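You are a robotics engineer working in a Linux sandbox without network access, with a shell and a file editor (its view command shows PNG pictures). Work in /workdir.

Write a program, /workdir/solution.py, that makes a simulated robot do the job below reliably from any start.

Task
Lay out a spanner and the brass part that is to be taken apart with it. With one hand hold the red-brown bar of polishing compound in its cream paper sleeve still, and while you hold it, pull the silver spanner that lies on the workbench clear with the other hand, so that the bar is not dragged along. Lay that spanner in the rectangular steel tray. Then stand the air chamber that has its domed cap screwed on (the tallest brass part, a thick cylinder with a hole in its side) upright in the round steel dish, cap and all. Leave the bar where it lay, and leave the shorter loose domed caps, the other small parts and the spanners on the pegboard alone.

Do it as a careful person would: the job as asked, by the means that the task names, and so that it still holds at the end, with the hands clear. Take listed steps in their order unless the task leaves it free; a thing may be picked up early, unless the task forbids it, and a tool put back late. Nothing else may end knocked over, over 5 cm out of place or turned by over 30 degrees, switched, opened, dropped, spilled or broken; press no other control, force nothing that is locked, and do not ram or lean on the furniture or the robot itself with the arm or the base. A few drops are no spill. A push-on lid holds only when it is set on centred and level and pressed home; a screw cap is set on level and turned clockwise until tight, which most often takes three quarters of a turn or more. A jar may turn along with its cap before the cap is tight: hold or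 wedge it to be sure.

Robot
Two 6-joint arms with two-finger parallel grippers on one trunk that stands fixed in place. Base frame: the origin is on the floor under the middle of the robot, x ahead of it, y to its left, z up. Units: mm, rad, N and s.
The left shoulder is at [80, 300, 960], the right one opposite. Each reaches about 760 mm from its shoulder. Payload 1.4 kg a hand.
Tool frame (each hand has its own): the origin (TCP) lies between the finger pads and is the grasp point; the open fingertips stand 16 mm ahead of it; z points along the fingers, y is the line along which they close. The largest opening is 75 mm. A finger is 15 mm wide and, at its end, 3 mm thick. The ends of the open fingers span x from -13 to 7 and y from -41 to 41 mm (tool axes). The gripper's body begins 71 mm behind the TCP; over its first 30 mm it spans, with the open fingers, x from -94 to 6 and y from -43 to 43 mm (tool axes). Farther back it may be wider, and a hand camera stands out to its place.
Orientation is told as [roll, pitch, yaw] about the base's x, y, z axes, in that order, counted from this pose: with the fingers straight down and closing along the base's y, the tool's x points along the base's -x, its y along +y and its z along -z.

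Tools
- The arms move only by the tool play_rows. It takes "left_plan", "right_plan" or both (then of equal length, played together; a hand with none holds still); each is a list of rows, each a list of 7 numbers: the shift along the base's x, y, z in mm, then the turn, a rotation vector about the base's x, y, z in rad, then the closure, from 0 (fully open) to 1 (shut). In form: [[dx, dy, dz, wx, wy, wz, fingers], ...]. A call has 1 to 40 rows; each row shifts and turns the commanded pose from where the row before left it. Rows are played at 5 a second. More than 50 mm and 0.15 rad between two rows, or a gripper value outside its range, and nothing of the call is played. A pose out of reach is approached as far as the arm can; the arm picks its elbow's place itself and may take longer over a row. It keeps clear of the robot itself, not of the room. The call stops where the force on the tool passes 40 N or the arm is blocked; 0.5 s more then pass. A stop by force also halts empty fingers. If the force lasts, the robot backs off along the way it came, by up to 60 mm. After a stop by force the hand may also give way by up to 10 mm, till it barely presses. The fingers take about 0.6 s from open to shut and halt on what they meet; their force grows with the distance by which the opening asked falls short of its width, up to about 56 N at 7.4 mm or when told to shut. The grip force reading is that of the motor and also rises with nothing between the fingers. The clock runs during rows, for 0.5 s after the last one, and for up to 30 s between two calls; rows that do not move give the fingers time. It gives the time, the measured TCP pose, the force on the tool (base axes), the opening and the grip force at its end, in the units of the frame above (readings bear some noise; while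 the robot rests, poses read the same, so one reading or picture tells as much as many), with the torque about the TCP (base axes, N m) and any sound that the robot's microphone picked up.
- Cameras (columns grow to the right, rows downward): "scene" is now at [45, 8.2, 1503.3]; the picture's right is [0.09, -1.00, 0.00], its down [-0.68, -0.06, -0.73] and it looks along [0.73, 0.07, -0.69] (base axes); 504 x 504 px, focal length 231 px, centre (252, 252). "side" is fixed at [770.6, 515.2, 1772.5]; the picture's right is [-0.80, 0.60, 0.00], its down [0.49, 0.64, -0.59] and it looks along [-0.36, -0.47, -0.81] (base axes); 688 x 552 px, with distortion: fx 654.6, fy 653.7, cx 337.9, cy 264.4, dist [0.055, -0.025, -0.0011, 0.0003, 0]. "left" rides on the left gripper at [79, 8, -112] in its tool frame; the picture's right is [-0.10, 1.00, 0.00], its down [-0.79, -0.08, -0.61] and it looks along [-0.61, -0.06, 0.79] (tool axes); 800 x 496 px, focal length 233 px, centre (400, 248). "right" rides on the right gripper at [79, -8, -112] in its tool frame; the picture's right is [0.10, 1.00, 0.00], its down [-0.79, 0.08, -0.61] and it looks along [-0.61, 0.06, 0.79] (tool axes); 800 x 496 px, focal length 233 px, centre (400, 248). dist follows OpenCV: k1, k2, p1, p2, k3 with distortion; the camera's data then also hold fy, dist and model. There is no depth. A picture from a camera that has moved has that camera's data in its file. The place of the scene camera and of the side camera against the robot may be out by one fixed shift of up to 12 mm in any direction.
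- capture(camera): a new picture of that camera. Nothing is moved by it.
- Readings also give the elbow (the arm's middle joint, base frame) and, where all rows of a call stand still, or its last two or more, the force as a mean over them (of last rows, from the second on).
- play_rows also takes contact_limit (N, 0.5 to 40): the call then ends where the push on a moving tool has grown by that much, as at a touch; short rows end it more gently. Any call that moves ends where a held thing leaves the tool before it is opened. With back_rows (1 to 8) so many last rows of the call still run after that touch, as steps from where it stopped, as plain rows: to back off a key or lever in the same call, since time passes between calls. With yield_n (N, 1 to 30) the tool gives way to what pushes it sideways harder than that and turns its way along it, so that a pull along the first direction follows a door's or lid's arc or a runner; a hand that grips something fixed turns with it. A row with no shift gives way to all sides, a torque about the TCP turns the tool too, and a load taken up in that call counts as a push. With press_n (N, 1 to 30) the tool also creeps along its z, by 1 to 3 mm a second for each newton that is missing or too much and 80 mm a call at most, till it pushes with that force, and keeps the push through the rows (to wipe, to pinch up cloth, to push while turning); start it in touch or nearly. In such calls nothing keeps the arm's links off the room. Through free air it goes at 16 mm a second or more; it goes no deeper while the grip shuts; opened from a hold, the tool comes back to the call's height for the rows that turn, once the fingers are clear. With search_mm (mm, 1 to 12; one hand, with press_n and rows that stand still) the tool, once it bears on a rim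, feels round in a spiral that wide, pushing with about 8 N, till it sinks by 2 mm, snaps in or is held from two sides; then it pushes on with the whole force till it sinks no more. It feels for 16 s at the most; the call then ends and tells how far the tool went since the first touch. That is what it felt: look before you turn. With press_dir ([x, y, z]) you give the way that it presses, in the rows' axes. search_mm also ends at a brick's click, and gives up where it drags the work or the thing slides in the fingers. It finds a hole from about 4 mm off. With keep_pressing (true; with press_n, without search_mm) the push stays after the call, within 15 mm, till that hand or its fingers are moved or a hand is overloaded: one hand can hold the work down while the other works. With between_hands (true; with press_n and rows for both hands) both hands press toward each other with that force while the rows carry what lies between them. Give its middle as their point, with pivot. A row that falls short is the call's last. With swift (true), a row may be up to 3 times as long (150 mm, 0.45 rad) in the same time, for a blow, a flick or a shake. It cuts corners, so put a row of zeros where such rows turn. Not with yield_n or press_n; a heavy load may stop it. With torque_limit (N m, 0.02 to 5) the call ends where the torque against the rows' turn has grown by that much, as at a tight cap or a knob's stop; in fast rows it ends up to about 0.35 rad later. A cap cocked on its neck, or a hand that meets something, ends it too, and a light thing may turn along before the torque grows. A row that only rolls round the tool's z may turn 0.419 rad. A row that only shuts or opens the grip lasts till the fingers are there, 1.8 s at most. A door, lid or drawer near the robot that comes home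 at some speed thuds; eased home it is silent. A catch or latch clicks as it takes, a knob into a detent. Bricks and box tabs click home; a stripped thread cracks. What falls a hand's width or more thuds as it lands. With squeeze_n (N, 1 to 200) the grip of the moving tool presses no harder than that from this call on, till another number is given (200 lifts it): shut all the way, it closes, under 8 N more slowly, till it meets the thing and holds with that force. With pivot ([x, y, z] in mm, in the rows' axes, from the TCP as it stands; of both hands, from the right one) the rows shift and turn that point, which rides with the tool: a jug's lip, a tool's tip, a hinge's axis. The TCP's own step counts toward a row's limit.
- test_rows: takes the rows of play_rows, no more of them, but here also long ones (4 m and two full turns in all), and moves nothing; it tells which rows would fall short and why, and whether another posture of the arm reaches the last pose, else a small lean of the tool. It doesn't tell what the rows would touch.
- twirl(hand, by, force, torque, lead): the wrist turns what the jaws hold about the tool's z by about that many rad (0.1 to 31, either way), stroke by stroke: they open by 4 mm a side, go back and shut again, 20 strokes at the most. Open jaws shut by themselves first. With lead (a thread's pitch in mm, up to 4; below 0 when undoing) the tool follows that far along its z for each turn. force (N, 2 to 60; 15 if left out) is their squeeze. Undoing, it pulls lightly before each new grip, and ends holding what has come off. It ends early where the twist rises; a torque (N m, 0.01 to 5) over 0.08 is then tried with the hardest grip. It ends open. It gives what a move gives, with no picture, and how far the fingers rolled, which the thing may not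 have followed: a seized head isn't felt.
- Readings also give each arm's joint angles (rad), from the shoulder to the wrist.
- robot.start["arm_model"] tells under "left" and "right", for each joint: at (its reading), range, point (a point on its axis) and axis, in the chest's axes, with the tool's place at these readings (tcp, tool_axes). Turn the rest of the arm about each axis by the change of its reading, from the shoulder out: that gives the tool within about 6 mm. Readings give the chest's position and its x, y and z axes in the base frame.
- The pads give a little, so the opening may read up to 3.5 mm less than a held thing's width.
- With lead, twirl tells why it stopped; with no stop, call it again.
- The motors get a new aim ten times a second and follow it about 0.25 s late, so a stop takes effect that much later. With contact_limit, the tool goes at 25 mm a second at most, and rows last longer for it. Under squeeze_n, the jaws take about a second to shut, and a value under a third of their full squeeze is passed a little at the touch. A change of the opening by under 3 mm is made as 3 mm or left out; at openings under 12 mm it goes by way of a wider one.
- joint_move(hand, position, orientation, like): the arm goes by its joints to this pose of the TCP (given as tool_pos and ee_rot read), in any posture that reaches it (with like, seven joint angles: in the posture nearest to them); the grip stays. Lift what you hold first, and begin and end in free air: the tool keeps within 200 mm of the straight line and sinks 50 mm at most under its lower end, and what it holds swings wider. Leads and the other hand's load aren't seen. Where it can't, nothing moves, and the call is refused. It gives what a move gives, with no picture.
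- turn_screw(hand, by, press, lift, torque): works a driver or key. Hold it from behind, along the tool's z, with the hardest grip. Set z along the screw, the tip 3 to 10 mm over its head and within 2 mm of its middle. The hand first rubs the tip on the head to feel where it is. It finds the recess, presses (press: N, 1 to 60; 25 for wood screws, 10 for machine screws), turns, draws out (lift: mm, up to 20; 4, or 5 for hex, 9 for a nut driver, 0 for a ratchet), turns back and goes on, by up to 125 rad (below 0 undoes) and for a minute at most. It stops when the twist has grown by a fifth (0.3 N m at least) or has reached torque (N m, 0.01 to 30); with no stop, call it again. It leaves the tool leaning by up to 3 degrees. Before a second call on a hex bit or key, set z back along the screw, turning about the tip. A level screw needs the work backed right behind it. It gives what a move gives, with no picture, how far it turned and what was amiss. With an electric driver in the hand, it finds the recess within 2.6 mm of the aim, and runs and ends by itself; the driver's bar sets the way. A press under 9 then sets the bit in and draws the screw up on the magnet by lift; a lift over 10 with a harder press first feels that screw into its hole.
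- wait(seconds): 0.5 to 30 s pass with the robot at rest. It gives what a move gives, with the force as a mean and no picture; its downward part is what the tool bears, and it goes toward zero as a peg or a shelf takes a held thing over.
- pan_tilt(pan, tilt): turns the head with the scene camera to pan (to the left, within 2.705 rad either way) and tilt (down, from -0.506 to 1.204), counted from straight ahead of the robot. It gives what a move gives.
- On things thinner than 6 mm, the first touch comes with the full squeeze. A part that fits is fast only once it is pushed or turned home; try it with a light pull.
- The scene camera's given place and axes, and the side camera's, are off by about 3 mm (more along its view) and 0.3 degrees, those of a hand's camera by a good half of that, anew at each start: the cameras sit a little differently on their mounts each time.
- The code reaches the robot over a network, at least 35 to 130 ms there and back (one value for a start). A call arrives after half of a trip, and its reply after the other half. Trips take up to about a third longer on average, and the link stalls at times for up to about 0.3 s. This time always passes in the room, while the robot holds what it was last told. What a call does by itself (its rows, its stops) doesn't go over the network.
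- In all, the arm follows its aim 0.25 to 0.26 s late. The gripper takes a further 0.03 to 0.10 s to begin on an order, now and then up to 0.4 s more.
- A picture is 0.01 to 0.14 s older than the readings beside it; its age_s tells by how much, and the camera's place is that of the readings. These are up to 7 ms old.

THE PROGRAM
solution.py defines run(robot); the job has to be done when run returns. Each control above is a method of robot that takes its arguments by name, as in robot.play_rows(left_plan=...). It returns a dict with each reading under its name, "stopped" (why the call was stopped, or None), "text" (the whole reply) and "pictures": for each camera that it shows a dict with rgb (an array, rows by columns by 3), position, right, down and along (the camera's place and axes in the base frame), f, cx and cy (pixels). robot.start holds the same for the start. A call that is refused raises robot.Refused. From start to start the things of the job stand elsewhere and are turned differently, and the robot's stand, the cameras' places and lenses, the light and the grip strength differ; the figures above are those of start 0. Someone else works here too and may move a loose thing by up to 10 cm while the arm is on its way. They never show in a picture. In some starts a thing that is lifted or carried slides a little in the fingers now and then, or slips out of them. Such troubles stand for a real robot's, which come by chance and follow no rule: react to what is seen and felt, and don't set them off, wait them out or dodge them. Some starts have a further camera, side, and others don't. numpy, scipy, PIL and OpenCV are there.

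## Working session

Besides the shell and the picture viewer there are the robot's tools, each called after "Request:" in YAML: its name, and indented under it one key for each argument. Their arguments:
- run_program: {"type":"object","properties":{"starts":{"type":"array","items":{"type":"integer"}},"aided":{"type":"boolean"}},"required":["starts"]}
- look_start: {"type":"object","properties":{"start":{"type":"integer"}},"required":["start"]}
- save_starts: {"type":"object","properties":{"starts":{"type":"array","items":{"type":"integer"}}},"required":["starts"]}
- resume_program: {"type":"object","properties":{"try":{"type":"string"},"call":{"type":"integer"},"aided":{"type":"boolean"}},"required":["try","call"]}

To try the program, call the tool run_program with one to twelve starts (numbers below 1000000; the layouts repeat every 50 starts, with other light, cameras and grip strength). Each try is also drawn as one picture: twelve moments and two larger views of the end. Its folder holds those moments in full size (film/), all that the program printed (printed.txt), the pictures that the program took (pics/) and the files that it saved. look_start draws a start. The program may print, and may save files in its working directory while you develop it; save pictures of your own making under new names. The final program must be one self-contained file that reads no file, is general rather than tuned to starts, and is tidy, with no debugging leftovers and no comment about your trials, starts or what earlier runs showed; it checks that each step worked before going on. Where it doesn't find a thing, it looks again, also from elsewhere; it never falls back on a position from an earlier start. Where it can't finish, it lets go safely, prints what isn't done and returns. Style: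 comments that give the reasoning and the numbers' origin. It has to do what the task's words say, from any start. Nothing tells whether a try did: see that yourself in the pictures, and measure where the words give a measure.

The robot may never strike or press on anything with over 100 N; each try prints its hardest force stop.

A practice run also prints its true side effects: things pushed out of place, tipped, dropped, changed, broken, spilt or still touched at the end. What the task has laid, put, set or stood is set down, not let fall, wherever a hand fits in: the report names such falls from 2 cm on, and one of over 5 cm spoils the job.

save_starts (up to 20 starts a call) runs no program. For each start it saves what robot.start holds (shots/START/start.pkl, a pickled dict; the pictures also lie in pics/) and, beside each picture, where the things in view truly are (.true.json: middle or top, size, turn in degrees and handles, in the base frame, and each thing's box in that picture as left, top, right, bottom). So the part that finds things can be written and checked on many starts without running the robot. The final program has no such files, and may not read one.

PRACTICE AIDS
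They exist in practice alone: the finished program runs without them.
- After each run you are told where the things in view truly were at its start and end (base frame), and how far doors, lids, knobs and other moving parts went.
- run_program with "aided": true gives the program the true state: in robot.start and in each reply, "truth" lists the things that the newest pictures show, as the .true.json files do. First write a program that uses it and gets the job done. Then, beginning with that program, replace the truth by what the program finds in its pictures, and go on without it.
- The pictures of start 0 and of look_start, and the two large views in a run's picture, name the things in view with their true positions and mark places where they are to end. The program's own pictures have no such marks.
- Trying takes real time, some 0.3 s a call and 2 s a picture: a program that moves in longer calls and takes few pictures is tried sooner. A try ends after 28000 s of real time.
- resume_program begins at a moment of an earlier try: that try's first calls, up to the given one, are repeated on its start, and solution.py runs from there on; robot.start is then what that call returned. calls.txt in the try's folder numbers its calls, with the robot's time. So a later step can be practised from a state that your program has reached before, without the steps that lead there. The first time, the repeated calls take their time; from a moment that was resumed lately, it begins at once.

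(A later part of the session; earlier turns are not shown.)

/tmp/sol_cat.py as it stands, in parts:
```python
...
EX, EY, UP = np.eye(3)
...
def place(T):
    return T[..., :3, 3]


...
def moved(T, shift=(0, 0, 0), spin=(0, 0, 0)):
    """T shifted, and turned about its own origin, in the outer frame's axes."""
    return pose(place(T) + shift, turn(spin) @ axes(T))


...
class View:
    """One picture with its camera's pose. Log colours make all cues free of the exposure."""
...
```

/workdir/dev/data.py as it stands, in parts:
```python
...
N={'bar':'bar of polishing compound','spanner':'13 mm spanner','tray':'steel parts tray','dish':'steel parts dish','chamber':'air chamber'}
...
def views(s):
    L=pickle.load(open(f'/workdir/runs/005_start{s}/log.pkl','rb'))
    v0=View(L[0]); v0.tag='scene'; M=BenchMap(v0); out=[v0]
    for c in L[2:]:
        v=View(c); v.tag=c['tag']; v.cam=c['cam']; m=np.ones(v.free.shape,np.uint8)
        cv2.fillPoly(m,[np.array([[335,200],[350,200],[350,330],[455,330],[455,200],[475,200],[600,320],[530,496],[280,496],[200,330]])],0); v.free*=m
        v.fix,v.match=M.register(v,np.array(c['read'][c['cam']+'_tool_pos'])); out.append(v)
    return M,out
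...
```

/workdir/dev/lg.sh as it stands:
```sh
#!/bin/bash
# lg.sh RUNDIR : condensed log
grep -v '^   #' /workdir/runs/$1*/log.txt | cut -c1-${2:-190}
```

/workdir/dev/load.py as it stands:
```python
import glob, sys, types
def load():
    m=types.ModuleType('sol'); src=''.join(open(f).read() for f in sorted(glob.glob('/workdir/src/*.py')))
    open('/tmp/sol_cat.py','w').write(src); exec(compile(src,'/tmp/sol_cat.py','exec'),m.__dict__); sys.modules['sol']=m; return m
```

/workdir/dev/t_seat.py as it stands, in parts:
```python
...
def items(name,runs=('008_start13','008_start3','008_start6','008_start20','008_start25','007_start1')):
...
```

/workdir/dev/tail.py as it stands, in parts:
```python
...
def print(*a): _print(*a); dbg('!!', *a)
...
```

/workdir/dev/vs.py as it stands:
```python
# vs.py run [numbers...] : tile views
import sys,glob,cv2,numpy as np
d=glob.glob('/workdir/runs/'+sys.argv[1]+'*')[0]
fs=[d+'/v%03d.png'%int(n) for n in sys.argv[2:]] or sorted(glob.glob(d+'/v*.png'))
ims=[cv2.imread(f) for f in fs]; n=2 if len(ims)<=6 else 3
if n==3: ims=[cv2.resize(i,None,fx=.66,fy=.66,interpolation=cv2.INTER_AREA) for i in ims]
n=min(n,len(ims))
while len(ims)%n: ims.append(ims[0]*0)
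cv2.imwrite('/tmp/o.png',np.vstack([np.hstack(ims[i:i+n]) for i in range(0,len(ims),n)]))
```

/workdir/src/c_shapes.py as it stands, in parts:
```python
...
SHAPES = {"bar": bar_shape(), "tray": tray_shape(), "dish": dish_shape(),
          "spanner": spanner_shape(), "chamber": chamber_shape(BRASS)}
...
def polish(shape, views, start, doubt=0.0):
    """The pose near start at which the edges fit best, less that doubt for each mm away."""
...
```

```bash
cd /workdir && python dev/vs.py 028_start204 63 67 96 101 && cat dev/tail.py && cat dev/replay.py | head -60
```

```text
# ======================= dev only =======================
import pickle as _pk, time as _tm, traceback as _tb, sys as _sys
np.set_printoptions(precision=1, suppress=True, linewidth=200)
_LOG = open('log.txt', 'w', buffering=1); _CALLS = []; _N = [0]; _T0 = _tm.time()
def dbg(*a): _LOG.write(' '.join(map(str, a))+'\n')
_NAMES = {'bar':'bar of polishing compound','spanner':'13 mm spanner','tray':'steel parts tray','dish':'steel parts dish','chamber':'air chamber'}
class _Rec:
    def __init__(s, r): s.r = r; s.start = r.start; s.Refused = r.Refused; _CALLS.append(('start', {}, r.start)); s.truth = {}
    def __getattr__(s, n):
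        f = getattr(s.r, n)
        def g(**k):
            r = f(**k); _CALLS.append((n, k, r))
            for t in r.get('truth') or []: s.truth[t['name']] = t
            if n == 'play_rows':
                h = 'left' if 'left_plan' in k else 'right'; rows = np.array(k[h+'_plan'])
                ex = {a: b for a, b in r.items() if 'hand' in a}
                dbg('   #%d %s n%d d%s %s-> %s F%s op%.1f g%.0f %s %s' % (len(_CALLS)-1, h[0], len(rows), rows[:, :3].sum(0), {a: b for a, b in k.items() if 'plan' not in a} or '', np.array(r[h+'_tool_pos']), np.array(r[h+'_force']), r[h+'_opening'], r[h+'_grasp_force'], r['stopped'] or '', ex or ''))
            return r
        return g
def _wrap(cls, name, after=None):
    f = getattr(cls, name)
    def g(self, *a, **k):
        d = ' '.join(getattr(x, 'hand', None) or (str(place(x)) if isinstance(x, np.ndarray) and x.shape == (4, 4) else str(x)[:20]) for x in a)
        if not after: dbg('%4.0fs' % (_tm.time()-_T0), name, d)
        r = f(self, *a, **k)
        if after: after(self, a, r)
        return r
    setattr(cls, name, g)
_VIEWS = []; _M = [0]
def _true(name):
    t = _JOB[0].truth.get(_NAMES.get(name))
    return 'true %s y%.0f t%.0f' % (np.array(t['centre']), t['yaw'], t['tilt']) if t else ''
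def _show(name, T):
    a = T[:3, 0] if SHAPES[name].period else T[:3, 2]
    return '%s %s y%.0f t%.0f' % (name, place(T), np.degrees(np.arctan2(a[1], a[0])), np.degrees(np.arccos(np.clip(T[2, 2], -1, 1))))
def _after_reg(b, a, r): _M[0] = r[1]
_wrap(BenchMap, 'register', _after_reg)
def _after_view(job, a, v):
    arm = a[0]; v.n = len(_CALLS)-1; v.held = (arm.load, arm.tcp @ arm.seat) if arm.load else None; v.tcp = arm.tcp; _VIEWS.append(v); v.found = []
    while len(_VIEWS) > 2: _draw(_VIEWS.pop(0))
    s = ''
    if arm.load:
        d = step_to(arm.first_seat, arm.seat)
        s = ' load %s sc %.2f slip %s %.0f %s' % (_show(*v.held), _SS[0], d[:3], np.degrees(d[4]), _true(arm.load))
    dbg('  view #%d %s m%.2f %s %s' % (v.n, arm.hand[0], _M[0], arm.shift, np.degrees(arm.spin)) + s)
_wrap(Job, 'hand_view', _after_view)
_SS = [0]; _ms = Job.measure_seat
def _ms2(job, arm, view):
    _ms(job, arm, view); _SS[0] = likeness(SHAPES[arm.load], [view], (arm.tcp @ arm.seat)[None], .3)[0]
Job.measure_seat = _ms2
_look = Job.look
def _look2(job, arm, name):
    try: _look(job, arm, name)
    finally:
        v = _VIEWS[-1]; T = job.things[name]; v.found.append((SHAPES[name], T)); S = shape_at(name, T)
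        dbg('  look %s edge %.2f col %.2f free %.2f' % (_show(name, T), likeness(S, [v], T[None], .25)[0], colour_fit(S, [v], T[None])[0], sample(v.free, v.project(apply(T, S.points))).mean()), _true(name))
Job.look = _look2
_spot = Job.spot
def _spot2(job, name, views):
    old = job.things.get(name); _spot(job, name, views); r = job.things.get(name) is not old
    if name in job.things:
        S = shape_at(name, job.things[name])
        T = job.things[name]; e = likeness(S, views, T[None], .25)[0]
        dbg('  %s %s edge %.2f score %.2f' % ('found' if r else 'MISSING', _show(name, T), e, e*colour_fit(S, views, T[None])[0]), _true(name))
        for v in views:
            if hasattr(v, 'found') and r: v.found.append((S, T))
    else: dbg('  MISSING', name)
    return r
Job.spot = _spot2
_wrap(Arm, 'descend', lambda j, a, r: dbg('  descended to %+.1f (until %d), off line %.1f' % (r, a[2], apart(j.tcp, moved(a[0], r*a[1]))[0])))
_take = Job.take
def _take2(job, arm, name, i):
    G = GRIPS[name].poses[i]; e = Rotation.from_matrix(axes(G)@DOWN).as_euler('ZXY', degrees=True)
    dbg('  grip u%.0f z%.0f yaw%.0f tilt%.0f pitch%.0f' % ((G@[-3, 0, 12, 1])[0], G[2, 3], e[0], e[1], -e[2]))
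    _take(job, arm, name, i); dbg('  gripped %.1f' % arm.opening)
Job.take = _take2
_rake = Job.rake
def _rake2(job, arm, i):
    G = GRIPS['rake'].poses[i]; e = Rotation.from_matrix(axes(G)@DOWN).as_euler('ZXY', degrees=True); arm.target = 'spanner'
    dbg('  grip RAKE %s u%.0f v%.0f yaw%.0f tilt%.0f pitch%.0f' % (arm.hand, G[0, 3], G[1, 3], e[0], e[1], -e[2]))
    _rake(job, arm, i); dbg('  predicted', _show('spanner', job.things['spanner']))
Job.rake = _rake2
for _n in DEV_WRAP: _wrap(Job, _n)
_GAP = {}; _J = [None, None]; _init = Job.__init__
def _init2(job, robot): _init(job, robot); _J[0] = job
Job.__init__ = _init2
_take3 = Job.take
def _take4(job, arm, name, i): arm.target = name; _take3(job, arm, name, i)
Job.take = _take4
def _after_play(arm, a, r):
    job = _J[0]; S = arm.spheres(arm.joints(arm.tcp), arm.opening)
    g = {n: gap_to_points(S, cKDTree(job.room.solid(n))) for n in job.things if n != getattr(arm, 'target', None)}
    g['clutter'] = gap_to_points(S, job.room.clutter) + 8; g['arm'] = job.room.gap_to_arm(S, job.room.other(arm)) + job.room.berth - 25
    for k, x in g.items():
        if x < _GAP.get(k, (99,))[0]: _GAP[k] = (float(x), len(_CALLS)-1)
_wrap(Arm, 'play', _after_play)
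import builtins as _bi
_print = _bi.print
def print(*a): _print(*a); dbg('!!', *a)
_JOB = [None]; _run = run
def _draw(v):
    im = np.clip(np.exp(v.log)-8, 0, 255).astype(np.uint8)
    im[cv2.morphologyEx(np.uint8(v.free), cv2.MORPH_GRADIENT, disc(1)) > 0] = (0, 0, 255)
    for shape, T in v.found + ([(SHAPES[v.held[0]], v.held[1])] if v.held else []):
        P, _, f = shape.contour(T[None], place(v.camera), 1)
        for u in v.project(P[0][f[0]])+.5:
            if 0 <= u[0] < im.shape[1] and 0 <= u[1] < im.shape[0]: im[int(u[1]), int(u[0])] = (255, 0, 255)
    cv2.putText(im, '#%d' % v.n, (5, 25), 0, .8, (255, 255, 0), 2)
    cv2.imwrite('v%03d.png' % v.n, np.ascontiguousarray(im[..., ::-1]))
    _DONE.append(dict(n=v.n, camera=v.camera, free=np.uint8(v.free), tcp=v.tcp, held=v.held, found=[T for _, T in v.found]))
_DONE = []
def run(robot):
    _JOB[0] = _Rec(robot)
    try: _run(_JOB[0])
    except Exception:
        dbg(_tb.format_exc()[-700:]); _print(_tb.format_exc()[-200:])
    for v in _VIEWS: _draw(v)
    _pk.dump(_CALLS, open('calls.pkl', 'wb'))
    _pk.dump(_DONE, open('views.pkl', 'wb'))
    import resource
    dbg('done %.0fs %dMB' % (_tm.time()-_T0, resource.getrusage(0).ru_maxrss/1000), 'gaps', {k: (round(g), n) for k, (g, n) in _GAP.items() if g < 10})
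# replay.py RUN... : re-run each run's own solution against its recorded replies; dump the state before each hand view
import sys,os,glob,pickle,copy,types,io,contextlib,numpy as np
def replay(d):
    full=open(d+'/solution.py').read(); src=full.split('DEV_WRAP =')[0]+'\ndbg=print\n'+('#'+full.split('# experiment',1)[1] if '# experiment' in full else '')
    m=types.ModuleType('m'); exec(src,m.__dict__)
    C=pickle.load(open(d+'/calls.pkl','rb')); st=dict(i=0); out=[]
    class R:
        start=C[0][2]
        class Refused(Exception): pass
        def __getattr__(s,n):
            def g(**k):
                st['i']+=1
                if st['i']>int(os.environ.get('UPTO',999)): raise KeyboardInterrupt
                c=C[st['i']]; assert c[0]==n,(st['i'],c[0],n); return c[2]
            return g
    hv=m.Job.hand_view; lk=m.Job.look
    def snap(job): return dict(things=copy.deepcopy(job.things),arms={a.hand:{k:copy.deepcopy(getattr(a,k)) for k in 'shift spin read opening load seat first_seat'.split()} for a in job.arms})
    def hv2(job,arm):
        s=dict(n=st['i']+1,hand=arm.hand,before=snap(job),name=st.pop('name',None)); v=hv(job,arm); s['after']=snap(job); out.append(s); st['job']=job; return v
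    def lk2(job,arm,name): st['name']=name; return lk(job,arm,name)
    m.Job.hand_view=hv2; m.Job.look=lk2
    with contextlib.redirect_stdout(io.StringIO()), contextlib.suppress(KeyboardInterrupt): m.run(R())
    pickle.dump(out,open(d+'/states.pkl','wb')); print(d,len(out),st['i'],len(C))
for a in sys.argv[1:]:
    for d in sorted(glob.glob('/workdir/runs/'+a+'*')):
        if not os.path.exists(d+'/states.pkl'): replay(d)
```

View /tmp/o.png

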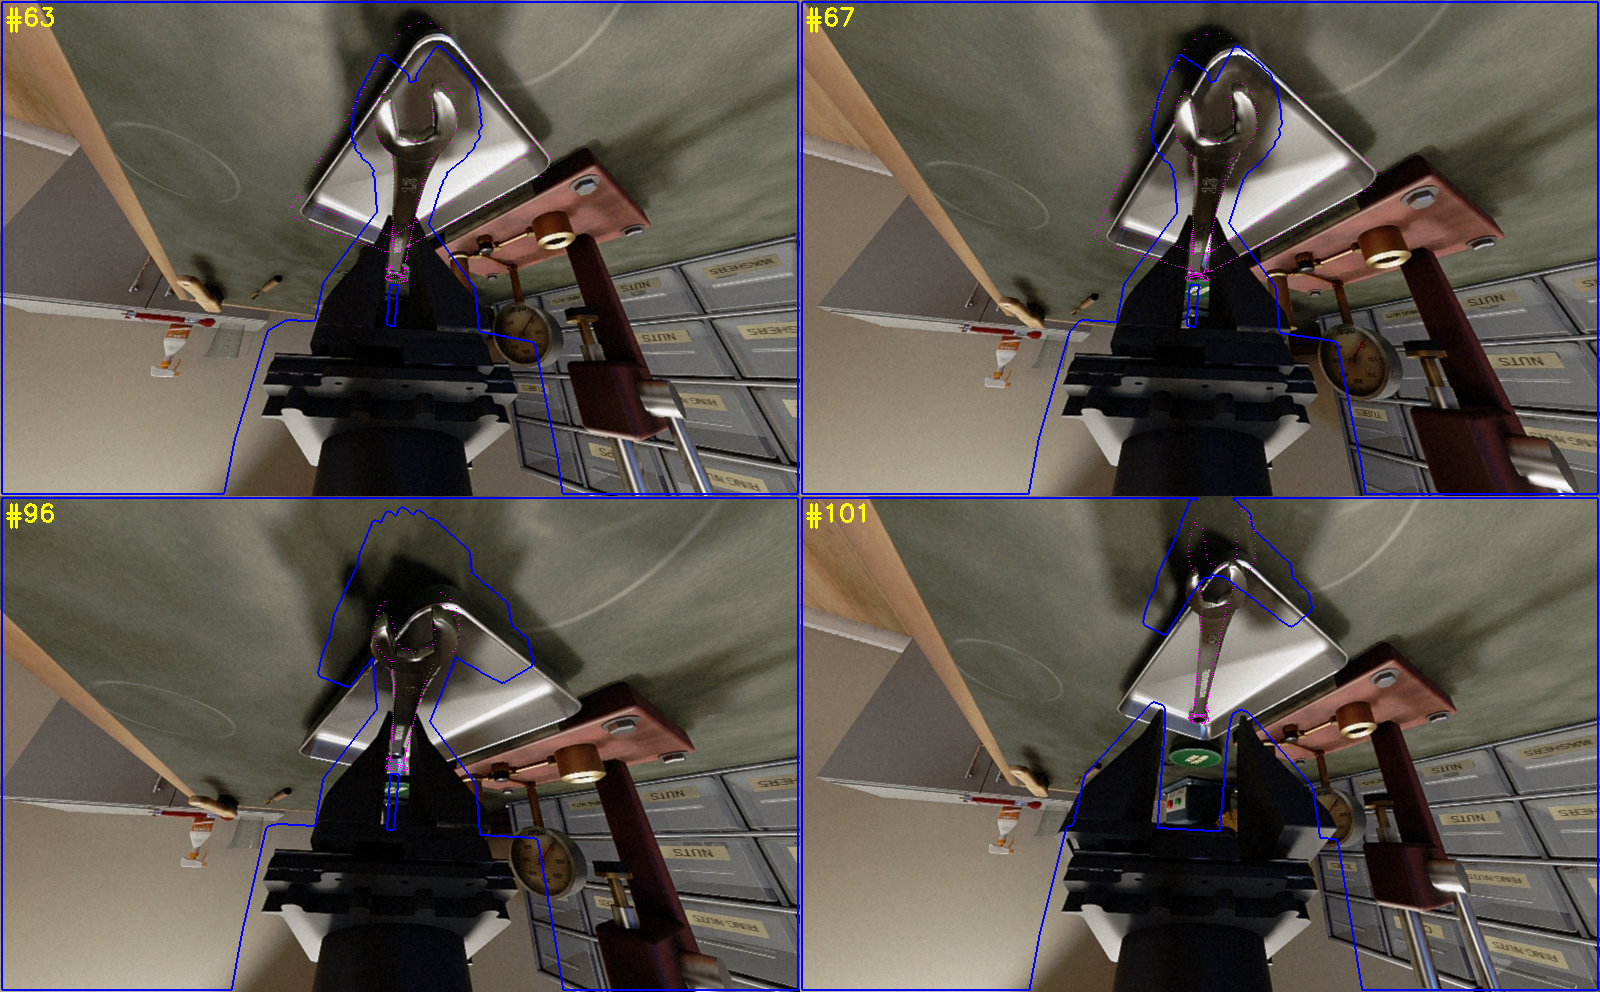

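```bash
cd /workdir && cat > dev/t_zstat.py <<'E'
import re,glob,numpy as np
np.set_printoptions(precision=1,suppress=True,linewidth=200)
rows=[]
def arr(s): return np.array(s.split(),float)
for f in sorted(glob.glob('/workdir/runs/0[12]*/log.txt')):
    run=f.split('/')[-2]
    for l in open(f):
        m=re.match(r'  view #(\d+) (\w) m([\d.]+) \[(.*?)\] \[(.*?)\] load spanner \[(.*?)\] y(\S+) t(\d+) sc ([\d.]+) slip \[(.*?)\] (\S+) true \[(.*?)\] y(\S+) t(\d+)',l)
        if m:
            sh=arr(m[4]); b=arr(m[6]); t=arr(m[12])
            rows.append((run,int(m[1]),float(m[3]),sh,t-b))
dz=np.array([r[4][2]-4 for r in rows]); sz=np.array([r[3][2] for r in rows])
ok=abs(dz)<25
print(len(rows),'err with registration',np.percentile(dz[ok],[0.5,2,10,50,90,98,99.5]))
print('err with readings',np.percentile((dz+sz)[ok],[0.5,2,10,50,90,98,99.5]))
print('shift z',np.percentile(sz[ok],[0.5,2,10,50,90,98,99.5]))
for k in (0,.25,.5,.75,1): print(k, np.std((dz+(1-k)*sz)[ok]))
for r in rows:
    if abs(r[4][2]-4)>6: print(r[0],r[1],r[2],r[3],r[4])
E
python dev/t_zstat.py
```

```text
384 err with registration [-7.7 -4.2 -2.7 -0.6  2.   5.9  8.3]
err with readings [-13.5  -9.9  -7.4  -0.5   6.7  11.9  13.6]
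shift z [-11.9 -10.   -7.3  -0.1   7.1  12.1  13.6]
0 5.230064761180448
0.25 4.026747677032348
0.5 2.9736755300765414
0.75 2.2886077246250114
1 2.3237113270794243
016_start59 169 0.84 [-1.3 -4.9  3.7] [-4.9  5.7 -2.2]
016_start59 171 0.64 [ 3.  -2.5  4.2] [-5.3  6.2 -3.4]
016_start59 174 0.68 [ 1.9 -3.   3.7] [-3.8  7.3 -3.4]
023_start217 45 0.61 [ 6.6  0.1 -7.1] [-7.8  1.6 10.7]
026_start210 140 0.6 [-0.5  4.9 12.1] [24.8 -2.2 -7. ]
026_start210 144 0.6 [-0.5  4.7 12.1] [24.9 -2.  -6.9]
028_start204 63 0.52 [-10.1  -5.3  -9.1] [ 8.   4.6 11.8]
028_start204 67 0.54 [-7.2 -4.3 -8.3] [ 4.6  4.2 10.8]
028_start204 75 0.52 [-10.2  -7.3  -9.6] [10.7  6.  11.8]
028_start204 80 0.55 [ -9.4  -6.5 -11.9] [10.4  3.3 12.3]
028_start204 81 0.55 [ -8.7  -6.1 -11.8] [ 7.4  2.9 12.7]
028_start204 83 0.57 [ -8.7  -8.4 -11. ] [ 5.5  6.6 14.7]
028_start204 86 0.56 [-9.5 -9.2 -9.8] [ 7.1  7.1 10.6]
```

```bash
cd /workdir && cat dev/states.py; cat dev/t_look4.py; ls runs/*/states.pkl | wc -l; ls runs/*/views.pkl | wc -l; ls dev
```

```text
from data import *
import sol,copy
def runs(*pats):
    for p in pats:
        for d in sorted(glob.glob('/workdir/runs/'+p+'*')):
            if glob.glob(d+"/states.pkl") and glob.glob(d+"/calls.pkl"): yield Run(d)
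class Run:
    def __init__(s,d):
        s.d=d; s.tag=d.split('/')[-1]; s.C=pickle.load(open(d+'/calls.pkl','rb')); s.S=pickle.load(open(d+'/states.pkl','rb'))
        class R:
            start=s.C[0][2]
            def capture(_,camera): return s.C[s.n][2]
        s.job=Job(R()); s.n=next(i for i,c in enumerate(s.C) if c[0]=='capture'); s.scene=s.job.capture('scene'); s.job.bench=BenchMap(s.scene)
        T0={}
        for c in s.C[:s.S[2]['n']]:
            for t in c[2].get('truth') or []: T0.setdefault(t['name'],t)
        th=s.S[2]["before"]["things"]; s.job.first_view=s.scene; s.marks=[(np.array(T0[N[n]]['centre'][:2]),place(th[n])[:2]-T0[N[n]]['centre'][:2]) for n in th if N[n] in T0]
    def offset(s,p):
        w=np.array([1/(np.linalg.norm(a-p[:2])**2+60**2) for a,_ in s.marks]); return np.r_[w@np.array([b for _,b in s.marks])/w.sum(),0]
    def set(s,st,when='before'):
        s.n=st['n']; s.job.things.clear(); s.job.things.update(copy.deepcopy(st[when]['things']))
        for a in s.job.arms: a.__dict__.update(copy.deepcopy(st[when]['arms'][a.hand]))
        return next(a for a in s.job.arms if a.hand==st['hand'])
    def true(s,name):
        for i in range(s.n,-1,-1):
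            for t in s.C[i][2].get('truth') or []:
                if t['name']==N[name]: return t
    def err(s,name,T):
        t=s.true(name); c=np.array(t['centre']); loc={'chamber':21,'spanner':4,'bar':13,'tray':11,'dish':21}[name]
        e=(T@[0,0,loc,1])[:3]-c-s.offset(c)
        per=np.degrees(SHAPES[name].period); dy=(np.degrees(np.arctan2(T[1,0],T[0,0]))-t['yaw']+per/2)%per-per/2 if per else 0
        return np.r_[e,dy,np.degrees(np.arccos(min(1,T[2,2])))-t['tilt']]
# rivals in each recorded look, with and without relief
from states import *
import sys
for R in runs(*sys.argv[1:]):
    for st in R.S:
        name=st['name']
        if name not in ('spanner','chamber'): continue
        arm=R.set(st,'after'); R.job.things.update(st['before']['things']); before=R.job.things[name]
        v=R.job.capture(arm.hand); v.camera=arm.tcp@np.linalg.inv(arm.read)@v.camera; R.job.hide_arms(v,arm); R.job.bench.learn_ground(v); R.job.hide_nearer(v,name)
        S=shape_at(name,before); cr=lambda s:s.edges+s.score/2
        if S is FALLEN or sample(v.free,v.project(apply(before,S.points))).mean()<.4: continue
        f=polish(S,[v],before,doubt=.005); out=[]
        for sh in (S,S.dropped_on(R.job.room.relief(name))):
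            far=[s for s in search(sh,[v],before,(100,100)) if apart(s.pose,before)[0]>20]
            out.append(max(map(cr,far),default=0)/cr(f))
        if max(out)>.85: print(R.tag,st['n'],name,'under %.0f found %.2f %.2f rivals %.2f %.2f'%(S.underside(before),f.edges,f.score,*out),flush=True)
41
93
__pycache__
a_.py
build.sh
cache
core.py
data.py
e_tmp.py
ed.py
fallen.py
finds.py
fit_ch.py
fit_sp.py
held.py
kin.py
lg.sh
load.py
mem.py
mk_finds.py
mont.py
reg.py
replay.py
states.py
sum.sh
summ.py
surveys.py
t_109.py
t_22.py
t_53.py
t_58.py
t_all.py
t_bare.py
t_berth.py
t_bright.py
t_ch.py
t_change.py
t_clut.py
t_det.py
t_drop.py
t_fallen.py
t_finds.py
t_fix.py
t_intray.py
t_intray2.py
t_look.py
t_look2.py
t_look3.py
t_look4.py
t_path.py
t_path20.py
t_plan.py
t_reg.py
t_rim.py
t_seat.py
t_seat2.py
t_seat3.py
t_self.py
t_self2.py
t_stats.py
t_stats2.py
t_topple.py
t_touch.py
t_tray.py
t_tray2.py
t_zstat.py
tail.py
viz.py
vs.py
x_1.py
x_2.py
x_3.py
x_chamber.py
x_drop_common.py
x_moved.py
x_truth_chamber.py
```

```bash
cd /workdir && dev/lg.sh 028_start219 190 | sed -n '22,120p'; grep -n "force" runs/028_start219/log.txt | cut -c1-300
```

```text
  gripped 35.9
  58s take right spanner 2632
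  grip u4 z17 yaw180 tilt0 pitch32
  62s travel right [568.2 -85.6 950.1]
  view #27 r m0.82 [ 7.  -7.8 -9.7] [-0.2  4.5  1.2]
  look spanner [589.5 -68.8 880. ] y-139 t0 edge 0.51 col 0.86 free 1.00 true [580. -75. 884.] y-139 t1
  descended to +23.3 (until 24), off line 0.6
  view #32 r m0.77 [ 6.2 -9.  -9.1] [-0.3  4.5  1.3]
  look spanner [589.  -68.8 880. ] y-139 t0 edge 0.49 col 0.54 free 1.00 true [580. -75. 884.] y-139 t1
  descended to +0.2 (until -12), off line 1.2
  gripped 12.6
  97s pull_clear right
!! Trying again: the spanner has slipped out.
 109s recover spanner the spanner has slip
 119s find 
 119s travel right [ 430. -300. 1100.]
  view #50 r m0.78 [ 3.2  1.6 -8.2] [0.3 4.7 1.5]
  found tray [ 531.3 -272.1  880. ] y159 t0 edge 0.61 score 0.61 true [ 524. -278.  891.] y-21 t0
  MISSING dish [492.1 393.2 880. ] y0 t0 edge 0.04 score 0.02 true [481. 381. 901.] y84 t0
  found spanner [590.9 -74.6 880. ] y-139 t0 edge 0.53 score 0.48 true [581. -82. 884.] y-139 t1
  MISSING chamber [560.4 197.6 880. ] y0 t0 edge 0.00 score 0.00 true [550. 190. 901.] y-90 t0
 129s take right spanner 2092
  grip u-11 z17 yaw180 tilt0 pitch32
 140s travel right [581.  -83.1 950.1]
  view #53 r m0.81 [  3.1  -7.6 -11.6] [-0.2  4.9  1.4]
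  look spanner [590.9 -75.1 880. ] y-139 t0 edge 0.53 col 0.83 free 1.00 true [581. -82. 884.] y-139 t1
  descended to +23.9 (until 24), off line 0.5
  view #57 r m0.79 [  2.8  -7.6 -11.6] [-0.3  4.8  1.3]
  look spanner [590.2 -75.8 880. ] y-139 t0 edge 0.53 col 0.48 free 1.00 true [581. -82. 884.] y-139 t1
  descended to +0.5 (until -12), off line 1.1
  gripped 12.2
 175s pull_clear right
!! Trying again: the spanner has slipped out.
 190s recover spanner the spanner has slip
 204s find 
 204s travel right [ 430. -300. 1100.]
  view #75 r m0.78 [ 3.2  1.2 -8.2] [0.4 4.7 1.5]
  found tray [ 531.3 -272.4  880. ] y159 t0 edge 0.60 score 0.60 true [ 524. -278.  891.] y-21 t0
  MISSING dish [492.1 393.2 880. ] y0 t0 edge 0.04 score 0.02 true [481. 381. 901.] y84 t0
  found spanner [561.8 -82.3 879.7] y-137 t0 edge 0.52 score 0.48 true [552. -90. 884.] y-137 t1
  MISSING chamber [560.4 197.6 880. ] y0 t0 edge 0.00 score 0.00 true [550. 190. 901.] y-90 t0
 220s take right spanner 2605
  grip u4 z17 yaw180 tilt0 pitch24
 233s travel right [544.9 -97.9 951. ]
  view #78 r m0.74 [ 4.  -7.  -7.8] [-0.   4.7  1.2]
  look spanner [561.8 -82.5 879.7] y-137 t0 edge 0.57 col 0.89 free 1.00 true [552. -90. 884.] y-137 t1
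  descended to +20.1 (until 24), off line 1.2
  view #83 r m0.78 [ 5.2 -7.7 -7.7] [-0.1  4.7  1.3]
  look spanner [561.8 -82.5 879.7] y-137 t0 edge 0.55 col 0.47 free 1.00 true [552. -90. 884.] y-137 t1
  descended to +0.3 (until -12), off line 2.9
  gripped 12.6
 272s pull_clear right
 291s put right
  view #96 r m0.77 [ 5.5 -7.5 -5.5] [-0.   4.4  1.4] load spanner [ 448.4 -129.6  926.1] y-137 t1 sc 0.54 slip [ 0.5 -0.8  0.4] -1 true [ 440. -135.  929.] y-136 t0
 293s travel right [ 527.2 -266.1  953.1]
  DROP at row 7
!! Trying again: the spanner has slipped out.
 303s recover spanner the spanner has slip
 313s find 
 313s travel right [ 430. -300. 1100.]
  view #104 r m0.77 [ 2.9  1.2 -7.5] [0.3 4.7 1.4]
  found tray [ 531.1 -272.2  880. ] y159 t0 edge 0.60 score 0.60 true [ 524. -278.  891.] y-21 t0
  MISSING dish [492.1 393.2 880. ] y0 t0 edge 0.03 score 0.01 true [481. 381. 901.] y84 t0
  found spanner [ 484.1 -180.2  879.7] y-177 t0 edge 0.56 score 0.55 true [ 475. -186.  884.] y-177 t1
  MISSING chamber [560.4 197.6 880. ] y0 t0 edge 0.00 score 0.00 true [550. 190. 901.] y-90 t0
  grip RAKE right u42 v26 yaw-120 tilt10 pitch36
 348s travel right [ 444.  -228.   948.5]
  view #107 r m0.65 [ 5.9 -2.1 -4. ] [1.8 3.4 1.3]
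  look spanner [ 482.5 -181.9  879.7] y-176 t0 edge 0.48 col 0.77 free 0.93 true [ 475. -186.  884.] y-177 t1
  descended to +23.7 (until 24), off line 0.8
  view #111 r m0.53 [ 6.2 -4.  -5.8] [2.3 3.  1. ]
  look spanner [ 482.1 -183.2  879.7] y-174 t0 edge 0.45 col 0.55 free 0.90 true [ 475. -186.  884.] y-177 t1
  descended to -2.6 (until -12), off line 1.3
!! Trying again: stopped in row 7 (right hand): the force on the tool passed its limit at 40 N (the readings are from after the stop); the commanded pose is now the measured one.
 384s recover spanner stopped in row 7 (ri
 397s find 
 397s travel right [ 430. -300. 1100.]
  view #127 r m0.47 [-2.7 -9.9 -4.6] [1.8 4.1 2.7]
  found tray [ 531.4 -272.9  880. ] y159 t0 edge 0.61 score 0.61 true [ 524. -278.  891.] y-21 t0
  MISSING dish [492.1 393.2 880. ] y0 t0 edge 0.04 score 0.02 true [481. 381. 901.] y84 t0
  found spanner [ 482.7 -158.6  879.7] y177 t0 edge 0.55 score 0.55 true [ 472. -164.  884.] y176 t1
  MISSING chamber [560.4 197.6 880. ] y0 t0 edge 0.00 score 0.00 true [550. 190. 901.] y-90 t0
 410s take right spanner 2605
  grip u4 z17 yaw180 tilt0 pitch24
 427s travel right [ 459.7 -157.3  951. ]
  view #130 r m0.71 [ 3.4 -6.1 -4.1] [-0.2  4.8  1.5]
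  look spanner [ 481.3 -159.3  879.7] y176 t0 edge 0.59 col 0.88 free 1.00 true [ 472. -164.  884.] y176 t1
  descended to +22.7 (until 24), off line 0.2
  view #135 r m0.66 [ 3.  -3.5 -5.4] [-0.1  4.9  1.5]
  look spanner [ 482.3 -158.4  879.7] y176 t0 edge 0.57 col 0.27 free 1.00 true [ 472. -164.  884.] y176 t1
  descended to +1.3 (until -12), off line 1.0
  gripped 12.6
 470s put right
  view #145 r m0.66 [ 3.  -3.7 -6.2] [-0.1  5.1  1.5] load spanner [ 482.6 -158.7  925.4] y177 t0 sc 0.56 slip [0.8 1.3 0.3] 1 true [ 474. -164.  928.] y177 t0
 472s travel right [ 521.7 -275.6  953.2]
  view #147 r m0.72 [ 3.1  1.6 -7.4] [0.3 4.7 1.4] load spanner [ 530.5 -267.5  943.3] y-171 t2 sc 0.61 slip [0.7 1.3 0.3] 1 true [ 522. -273.  946.] y-172 t3
  look tray [ 530.5 -274.5  880. ] y159 t0 edge 0.74 col 1.00 free 0.77 true [ 524. -278.  891.] y-21 t0
  descended to +29.9 (until 30), off line 1.0
  view #151 r m0.71 [ 2.6  1.9 -6.9] [0.6 4.7 1.4] load spanner [ 531.2 -273.8  914.4] y-171 t0 sc 0.63 slip [0.5 1.5 0.4] 1 true [ 522. -279.  917.] y-172 t1
187:   #120 r n7 d[-7.2 69.6 -4. ] -> [ 440.9 -180.9  903.8] F[2.2 0.2 0.7] op4.1 g0 stopped in row 7 (right hand): the force on the tool passed its limit at 40 N (the readings are from after the stop); the commanded pose is now the measured one {'stopped in row 7 (right hand)': 'the force on the to
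188:!! Trying again: stopped in row 7 (right hand): the force on the tool passed its limit at 40 N (the readings are from after the stop); the commanded pose is now the measured one.
```

```bash
cd /workdir && sed -n 172,195p runs/028_start219/log.txt | cut -c1-200; grep -h -A14 "grip RAKE" runs/026*/log.txt | grep -E "RAKE" ; for r in runs/026*; do echo $r; grep -B8 "predicted" $r/log.txt | cut -c1-150; done
```

```text
   #108 r n4 d[ -4.    5.9 -19.1] -> [ 437.  -225.5  945.6] F[-0.4 -0.6  1.4] op4.1 g0  
   #109 r n4 d[ -0.1   6.9 -18.8] -> [ 436.2 -218.4  927.4] F[-0.1 -0.7  1.9] op4.1 g0  
   #110 r n2 d[ 0.7  1.1 -4. ] -> [ 437.1 -216.5  923.4] F[ 0.3 -0.2  1.7] op4.1 g0  
  descended to +23.7 (until 24), off line 0.8
  view #111 r m0.53 [ 6.2 -4.  -5.8] [2.3 3.  1. ]
  look spanner [ 482.1 -183.2  879.7] y-174 t0 edge 0.45 col 0.55 free 0.90 true [ 475. -186.  884.] y-177 t1
   #112 r n2 d[ 0.1 -0.6 -0.2] -> [ 434.7 -217.6  918.9] F[-4.2 -0.5 -0.9] op4.1 g0  
   #113 r n2 d[2.  1.4 0.5] -> [ 437.4 -216.8  919.7] F[-7.1 -0.5  0.1] op4.1 g0  
   #114 r n2 d[-0.3  4.  -8.3] -> [ 440.4 -213.9  914.8] F[ 1.  -0.4  0.9] op4.1 g0  
   #115 r n2 d[-3.3  2.1 -6. ] -> [ 436.2 -211.9  906.8] F[ 1.4 -0.4  1.6] op4.1 g0  
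   #116 r n2 d[ 0.8  2.5 -4.4] -> [ 436.8 -208.9  904.8] F[-0.6 -1.   1.8] op4.1 g0  
   #117 r n2 d[ 0.2  0.5 -5.2] -> [ 437.8 -208.4  901.6] F[ 1.7 -1.6  4. ] op4.1 g0  
   #118 r n2 d[-0.9  1.1 -4.9] -> [ 438.  -208.2  901.2] F[ 4.  -3.4  6.9] op4.1 g0  
   #119 r n2 d[-0.1  1.8 -4.7] -> [ 438.1 -208.   900.6] F[ 3.3 -4.1 10.1] op3.7 g0  
  descended to -2.6 (until -12), off line 1.3
   #120 r n7 d[-7.2 69.6 -4. ] -> [ 440.9 -180.9  903.8] F[2.2 0.2 0.7] op4.1 g0 stopped in row 7 (right hand): the force on the tool passed its limit at 40 N (the readings are from after the stop); t
!! Trying again: stopped in row 7 (right hand): the force on the tool passed its limit at 40 N (the readings are from after the stop); the commanded pose is now the measured one.
 384s recover spanner stopped in row 7 (ri
   #121 r n11 d[0. 0. 0.] {'squeeze_n': 200}-> [ 435.3 -175.   906.1] F[-1.3  0.   3.5] op48.1 g0  
   #122 r n6 d[ -1.5 -16.8  52.3] -> [ 436.1 -192.6  947.4] F[-0.3  1.  -3.2] op48.5 g0  
   #123 r n2 d[-2.3  0.8 11. ] -> [ 434.2 -193.2  957.1] F[-3.3  1.3 -3. ] op48.5 g0  
 397s find 
 397s travel right [ 430. -300. 1100.]
   #125 r n9 d[ -10.4 -102.8  148.7] -> [ 428.3 -295.2 1111.3] F[ 3.6 -0.7  1.8] op48.5 g0  
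  grip RAKE right u45 v18 yaw135 tilt10 pitch48
  grip RAKE right u-40 v-23 yaw-75 tilt-10 pitch24
  grip RAKE right u43 v-20 yaw-135 tilt10 pitch36
  grip RAKE right u-38 v29 yaw165 tilt30 pitch24
  grip RAKE right u43 v16 yaw135 tilt0 pitch48
runs/026_start210
   #38 r n2 d[ 1.4  2.4 -4.2] -> [618.4 -51.8 885.5] F[-3.5 -1.   1.9] op3.9 g0  
   #39 r n2 d[ 0.7  3.  -4.1] -> [618.9 -51.  885.6] F[-8.4 -3.8  1.3] op3.9 g0  
   #40 r n2 d[ 1.   1.9 -4.5] -> [620.8 -50.1 885.4] F[-8.8 -4.9  2.5] op3.9 g0  
  descended to -1.1 (until -12), off line 2.6
   #41 r n7 d[-69.8   5.4  -4. ] -> [570.8 -37.1 881.4] F[6.5 1.5 1.2] op3.9 g0  
   #42 r n3 d[-19.8  -7.6   0. ] -> [553.6 -41.4 882.2] F[6.4 2.7 0.7] op3.9 g0  
   #43 r n4 d[ 0.  0. 30.] -> [533.3 -50.2 885.1] F[-0.6 -0.9 -1.9] op3.9 g0  
   #44 r n4 d[20.3  8.8 27.1] -> [548.3 -40.7 910.2] F[ 6.5  0.4 -0.8] op3.9 g0  
  predicted spanner [570.6  12.7 880. ] y-121 t0
runs/026_start223
   #36 r n2 d[ 1.9 -0.3 -4.7] -> [ 603.3 -143.7  904.4] F[ 1.  -0.6  3.9] op4.0 g0  
   #37 r n2 d[ 1.3  0.2 -4.8] -> [ 603.5 -143.8  903.9] F[1.  0.5 5.6] op4.0 g0  
  descended to -1.6 (until -12), off line 0.6
   #38 r n7 d[-59.7 -36.6  -4. ] -> [ 570.3 -166.1  904.7] F[5.2 3.1 3.9] op4.0 g0  
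   #39 r n4 d[-26.5 -14.3  -4.8] -> [ 552.3 -177.3  903.1] F[1.5 1.4 2.7] op3.6 g0  
   #40 r n2 d[-8.5 -3.1 -3.2] -> [ 549.1 -178.8  903.1] F[10.   5.3  3.9] op3.6 g0  
   #41 r n4 d[ 0.  0. 30.] -> [ 511.  -194.9  903.7] F[-4.9 -0.4 -2.9] op4.0 g0  
   #42 r n6 d[38.1 16.1 29.4] -> [ 548.6 -183.8  930.5] F[ 0.9  0.7 -0.3] op4.0 g0  
  predicted spanner [ 535.8 -140.   880. ] y95 t0
runs/026_start250
   #38 r n2 d[ 1.5  0.9 -4.7] -> [613.1 -36.8 896.5] F[-5.5 -2.8  3. ] op4.0 g0  
  descended to -1.4 (until -12), off line 2.0
   #39 r n7 d[-47.5 -51.4  -4. ] -> [587.6 -72.5 895.8] F[6.7 3.8 2.5] op4.0 g0  
   #40 r n4 d[-22.  -15.7  -3.3] -> [572.9 -85.3 895.7] F[7.3 3.7 2.8] op4.0 g0  
   #41 r n2 d[-7.3 -2.9 -3.2] -> [569.2 -87.4 895.5] F[6.7 3.4 3.3] op4.0 g0  
   #42 r n4 d[ 0.  0. 30.] -> [547.4 -99.8 897.1] F[ 1.5  0.  -0.6] op4.0 g0  
   #43 r n5 d[21.8 12.4 28.4] -> [556.  -95.6 914.4] F[-2.7 -1.  -2.6] op4.0 g0  
   #44 r n3 d[13.2  8.2 11.1] -> [570.2 -86.8 924.5] F[ 2.1  0.2 -1.6] op4.0 g0  
  predicted spanner [ 604.  -111.6  880. ] y164 t0
--
   #117 r n2 d[ 1.1  1.4 -4.8] -> [ 620.4 -158.8  895.3] F[-2.8 -1.4  1.4] op3.3 g0  
   #118 r n2 d[ 2.2  1.5 -4.2] -> [ 622.9 -158.1  894.7] F[-8.9 -1.8  3.6] op3.3 g0  
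  descended to -2.3 (until -12), off line 4.7
   #119 r n7 d[19.8 67.1 -4. ] -> [ 650.  -101.4  895.3] F[-5.8 -4.2  3.5] op3.3 g1  
   #120 r n3 d[-7.3 10.4 -4.6] -> [649.5 -97.1 895.2] F[-5.  -4.9  3.4] op3.3 g0  
   #121 r n4 d[ 0.  0. 30.] -> [636.7 -83.2 899.8] F[-7.  -3.5 -1.7] op3.3 g0  
   #122 r n4 d[ 12.8 -13.9  25.4] -> [644.4 -92.5 907.4] F[-0.2 -0.1 -1.7] op3.3 g0  
   #123 r n3 d[ 5.1 -4.6 17.8] -> [651.7 -95.3 927.2] F[ 8.9  3.9 -0.2] op3.3 g0  
  predicted spanner [583.5 -85.9 879.7] y-170 t0
runs/026_start260
   #34 r n2 d[ 1.5  1.3 -4.6] -> [617.9 -49.7 884.9] F[-7.3 -3.8 -0.4] op4.0 g0  
   #35 r n2 d[ 0.2  0.6 -5.2] -> [620.4 -48.7 884.6] F[-11.6  -4.2   0.5] op4.0 g0  
   #36 r n2 d[ 1.5  1.3 -4.6] -> [621.7 -48.2 884.4] F[-6.7 -3.3  2.1] op4.0 g0  
  descended to -1.2 (until -12), off line 5.2
   #37 r n7 d[-69.8   5.6  -4. ] -> [568.5 -37.4 882. ] F[9.  2.7 0.7] op4.0 g0  
   #38 r n3 d[-16.6  -5.2  -1.6] -> [555.7 -39.2 882.2] F[5.2 1.5 1.2] op4.0 g0  
   #39 r n4 d[ 0.  0. 30.] -> [535.4 -46.6 884.9] F[-0.4 -0.7 -3.4] op4.0 g0  
   #40 r n4 d[20.3  7.4 27.3] -> [551.8 -39.4 910.5] F[-1.7 -2.3 -2.1] op4.0 g0  
  predicted spanner [584.9   3.3 880. ] y-121 t0
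```

```bash
cd /workdir/dev && cat data.py | head -30; cat > t_trayz.py <<'E'
# does letting the home's height float in a close look reduce the error of home relative to load?
from data import *
import re,sys
np.set_printoptions(precision=1,suppress=True,linewidth=200)
out=[]
for d in sorted(glob.glob('/workdir/runs/0*')):
    if not glob.glob(d+'/views.pkl') or not glob.glob(d+'/calls.pkl'): continue
    L=open(d+'/log.txt').read().split('\n'); want={}
    for a,b in zip(L,L[1:]):
        m=re.match(r'  view #(\d+) .* load (\w+) .* true',a); k=re.match(r'  look (tray|dish) .* true',b)
        if m and k: want[int(m[1])]=(m[2],k[1])
    if not want: continue
    C=pickle.load(open(d+'/calls.pkl','rb')); V={v['n']:v for v in pickle.load(open(d+'/views.pkl','rb'))}
    def true(n,name):
        for i in range(n,-1,-1):
            for t in C[i][2].get('truth') or []:
                if t['name']==N[name]: return np.array(t['centre'])
    for n,(load,home) in want.items():
        if n not in V: continue
        s=V[n]; v=View(next(iter(C[n][2]['pictures'].values()))); v.camera=s['camera']; v.free=np.float32(s['free']); v.ground=np.zeros((760,350,3),np.float32)
        T=s['found'][0]; S=SHAPES[home]; loc={'chamber':21,'spanner':4,'tray':11,'dish':21}
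        rel=true(n,home)-true(n,load); Lp=(s['held'][1]@[0,0,loc[load],1])[:3]
        res=[]
        for dz in np.arange(-12,12.1,1.5):
            # slide along the line of sight
            ray=place(T)+20*UP-place(v.camera); f=polish(S,[v],moved(T,ray*dz/ray[2]))
            res.append(np.r_[dz,f.edges,place(f.pose)+loc[home]*UP-Lp-rel])
        res=np.array(res); out.append((d[-13:],n,home,res)); b=res[res[:,1].argmax()]; z=res[8]
        print(d[-13:],n,home,'now %.2f'%z[1],z[2:],'best dz %.1f %.2f'%(b[0],b[1]),b[2:],flush=True)
pickle.dump(out,open('/tmp/trayz.pkl','wb'))
E
export OMP_NUM_THREADS=1 OPENBLAS_NUM_THREADS=1; time python t_trayz.py > /tmp/trayz.txt; wc -l /tmp/trayz.txt; grep 028_ /tmp/trayz.txt
```

```text
import sys,time,pickle,json; sys.path.insert(0,'/workdir/dev')
from load import load; load()
from sol import *
np.set_printoptions(precision=2,suppress=True,linewidth=190)
N={'bar':'bar of polishing compound','spanner':'13 mm spanner','tray':'steel parts tray','dish':'steel parts dish','chamber':'air chamber'}
def truth(s):
    T={}
    for c in ('scene','left','right','side'):
        try:
            for t in json.load(open(f'/workdir/shots/{s%50}/pics/000_{c}.true.json'))['things']: T.setdefault(t['name'],t)
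        except FileNotFoundError: pass
    out={}
    for n,k in N.items():
        t=T.get(k) or T.get({'tray':'parts tray','dish':'dish'}.get(n)); c=t.get('centre') or t['top']
        out[n]=pose((c[0],c[1],BENCH),about(UP,np.radians(t['yaw'])))
    return out
def save(f,im): cv2.imwrite(f,np.ascontiguousarray(im[...,::-1]))
def tile(ims,n):
    h=max(i.shape[0] for i in ims); w=max(i.shape[1] for i in ims)
    ims=[cv2.copyMakeBorder(i,0,h-i.shape[0],0,w-i.shape[1],0) for i in ims]
    while len(ims)%n: ims.append(np.zeros_like(ims[0]))
    return np.vstack([np.hstack(ims[i:i+n]) for i in range(0,len(ims),n)])
def rgb(v): return np.clip(np.exp(v.log)-8,0,255).astype(np.uint8)
def draw(im,v,shape,T,col=(255,0,255),k=1):
    P,_,f=shape.contour(T[None],place(v.camera),1)
    for u in (v.project(P[0][f[0]])+.5)*k:
        if 0<=u[0]<im.shape[1] and 0<=u[1]<im.shape[0]: im[int(u[1]),int(u[0])]=col
def views(s):
    L=pickle.load(open(f'/workdir/runs/005_start{s}/log.pkl','rb'))
    v0=View(L[0]); v0.tag='scene'; M=BenchMap(v0); out=[v0]
202 /tmp/trayz.txt
/028_start204 63 tray now 0.45 [-10.    0.4   7.8] best dz -7.5 0.71 [-3.9 -0.7  0.3]
/028_start204 67 tray now 0.52 [-13.5   4.2   6.8] best dz -6.0 0.69 [-5.2  1.2  0.8]
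/028_start204 83 tray now 0.44 [-16.4   4.5  10.7] best dz -7.5 0.66 [-7.2  1.9  3.2]
/028_start204 86 tray now 0.49 [-16.1   5.    6.6] best dz -12.0 0.67 [-2.4  0.9 -5.4]
/028_start210 92 tray now 0.65 [-0.9 -3.6 -0.7] best dz 0.0 0.65 [-0.9 -3.6 -0.7]
/028_start210 95 tray now 0.66 [ 0.  -3.8 -0.4] best dz 0.0 0.66 [ 0.  -3.8 -0.4]
/028_start214 68 tray now 0.72 [-3.  -2.4 -0.3] best dz 3.0 0.73 [-5.3 -0.3  2.7]
/028_start214 72 tray now 0.71 [-2.6  1.  -0.1] best dz 3.0 0.72 [-4.1  1.3  2.9]
/028_start218 67 tray now 0.57 [ 0.4 -4.3  2.6] best dz -3.0 0.63 [ 1.3 -2.1 -0.4]
/028_start218 71 tray now 0.62 [ 0.1 -3.   0.8] best dz 0.0 0.62 [ 0.1 -3.   0.8]
/028_start219 147 tray now 0.74 [-1.9 -1.9 -1.3] best dz 0.0 0.74 [-1.9 -1.9 -1.3]
/028_start219 151 tray now 0.72 [-2.3 -0.8 -1.4] best dz 0.0 0.72 [-2.3 -0.8 -1.4]
/028_start221 95 tray now 0.77 [-2.2  7.7  0.9] best dz 0.0 0.77 [-2.2  7.7  0.9]
/028_start221 101 tray now 0.74 [-4.1 10.8  3.6] best dz 0.0 0.74 [-4.1 10.8  3.6]
/028_start221 156 tray now 0.71 [-2.2 -2.8 -1.6] best dz 1.5 0.73 [-2.3 -0.4 -0.1]
/028_start221 159 tray now 0.78 [ 0.2 -0.1 -1.5] best dz 0.0 0.78 [ 0.2 -0.1 -1.5]
real	1m13.103s
user	1m9.118s
sys	0m2.124s
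```

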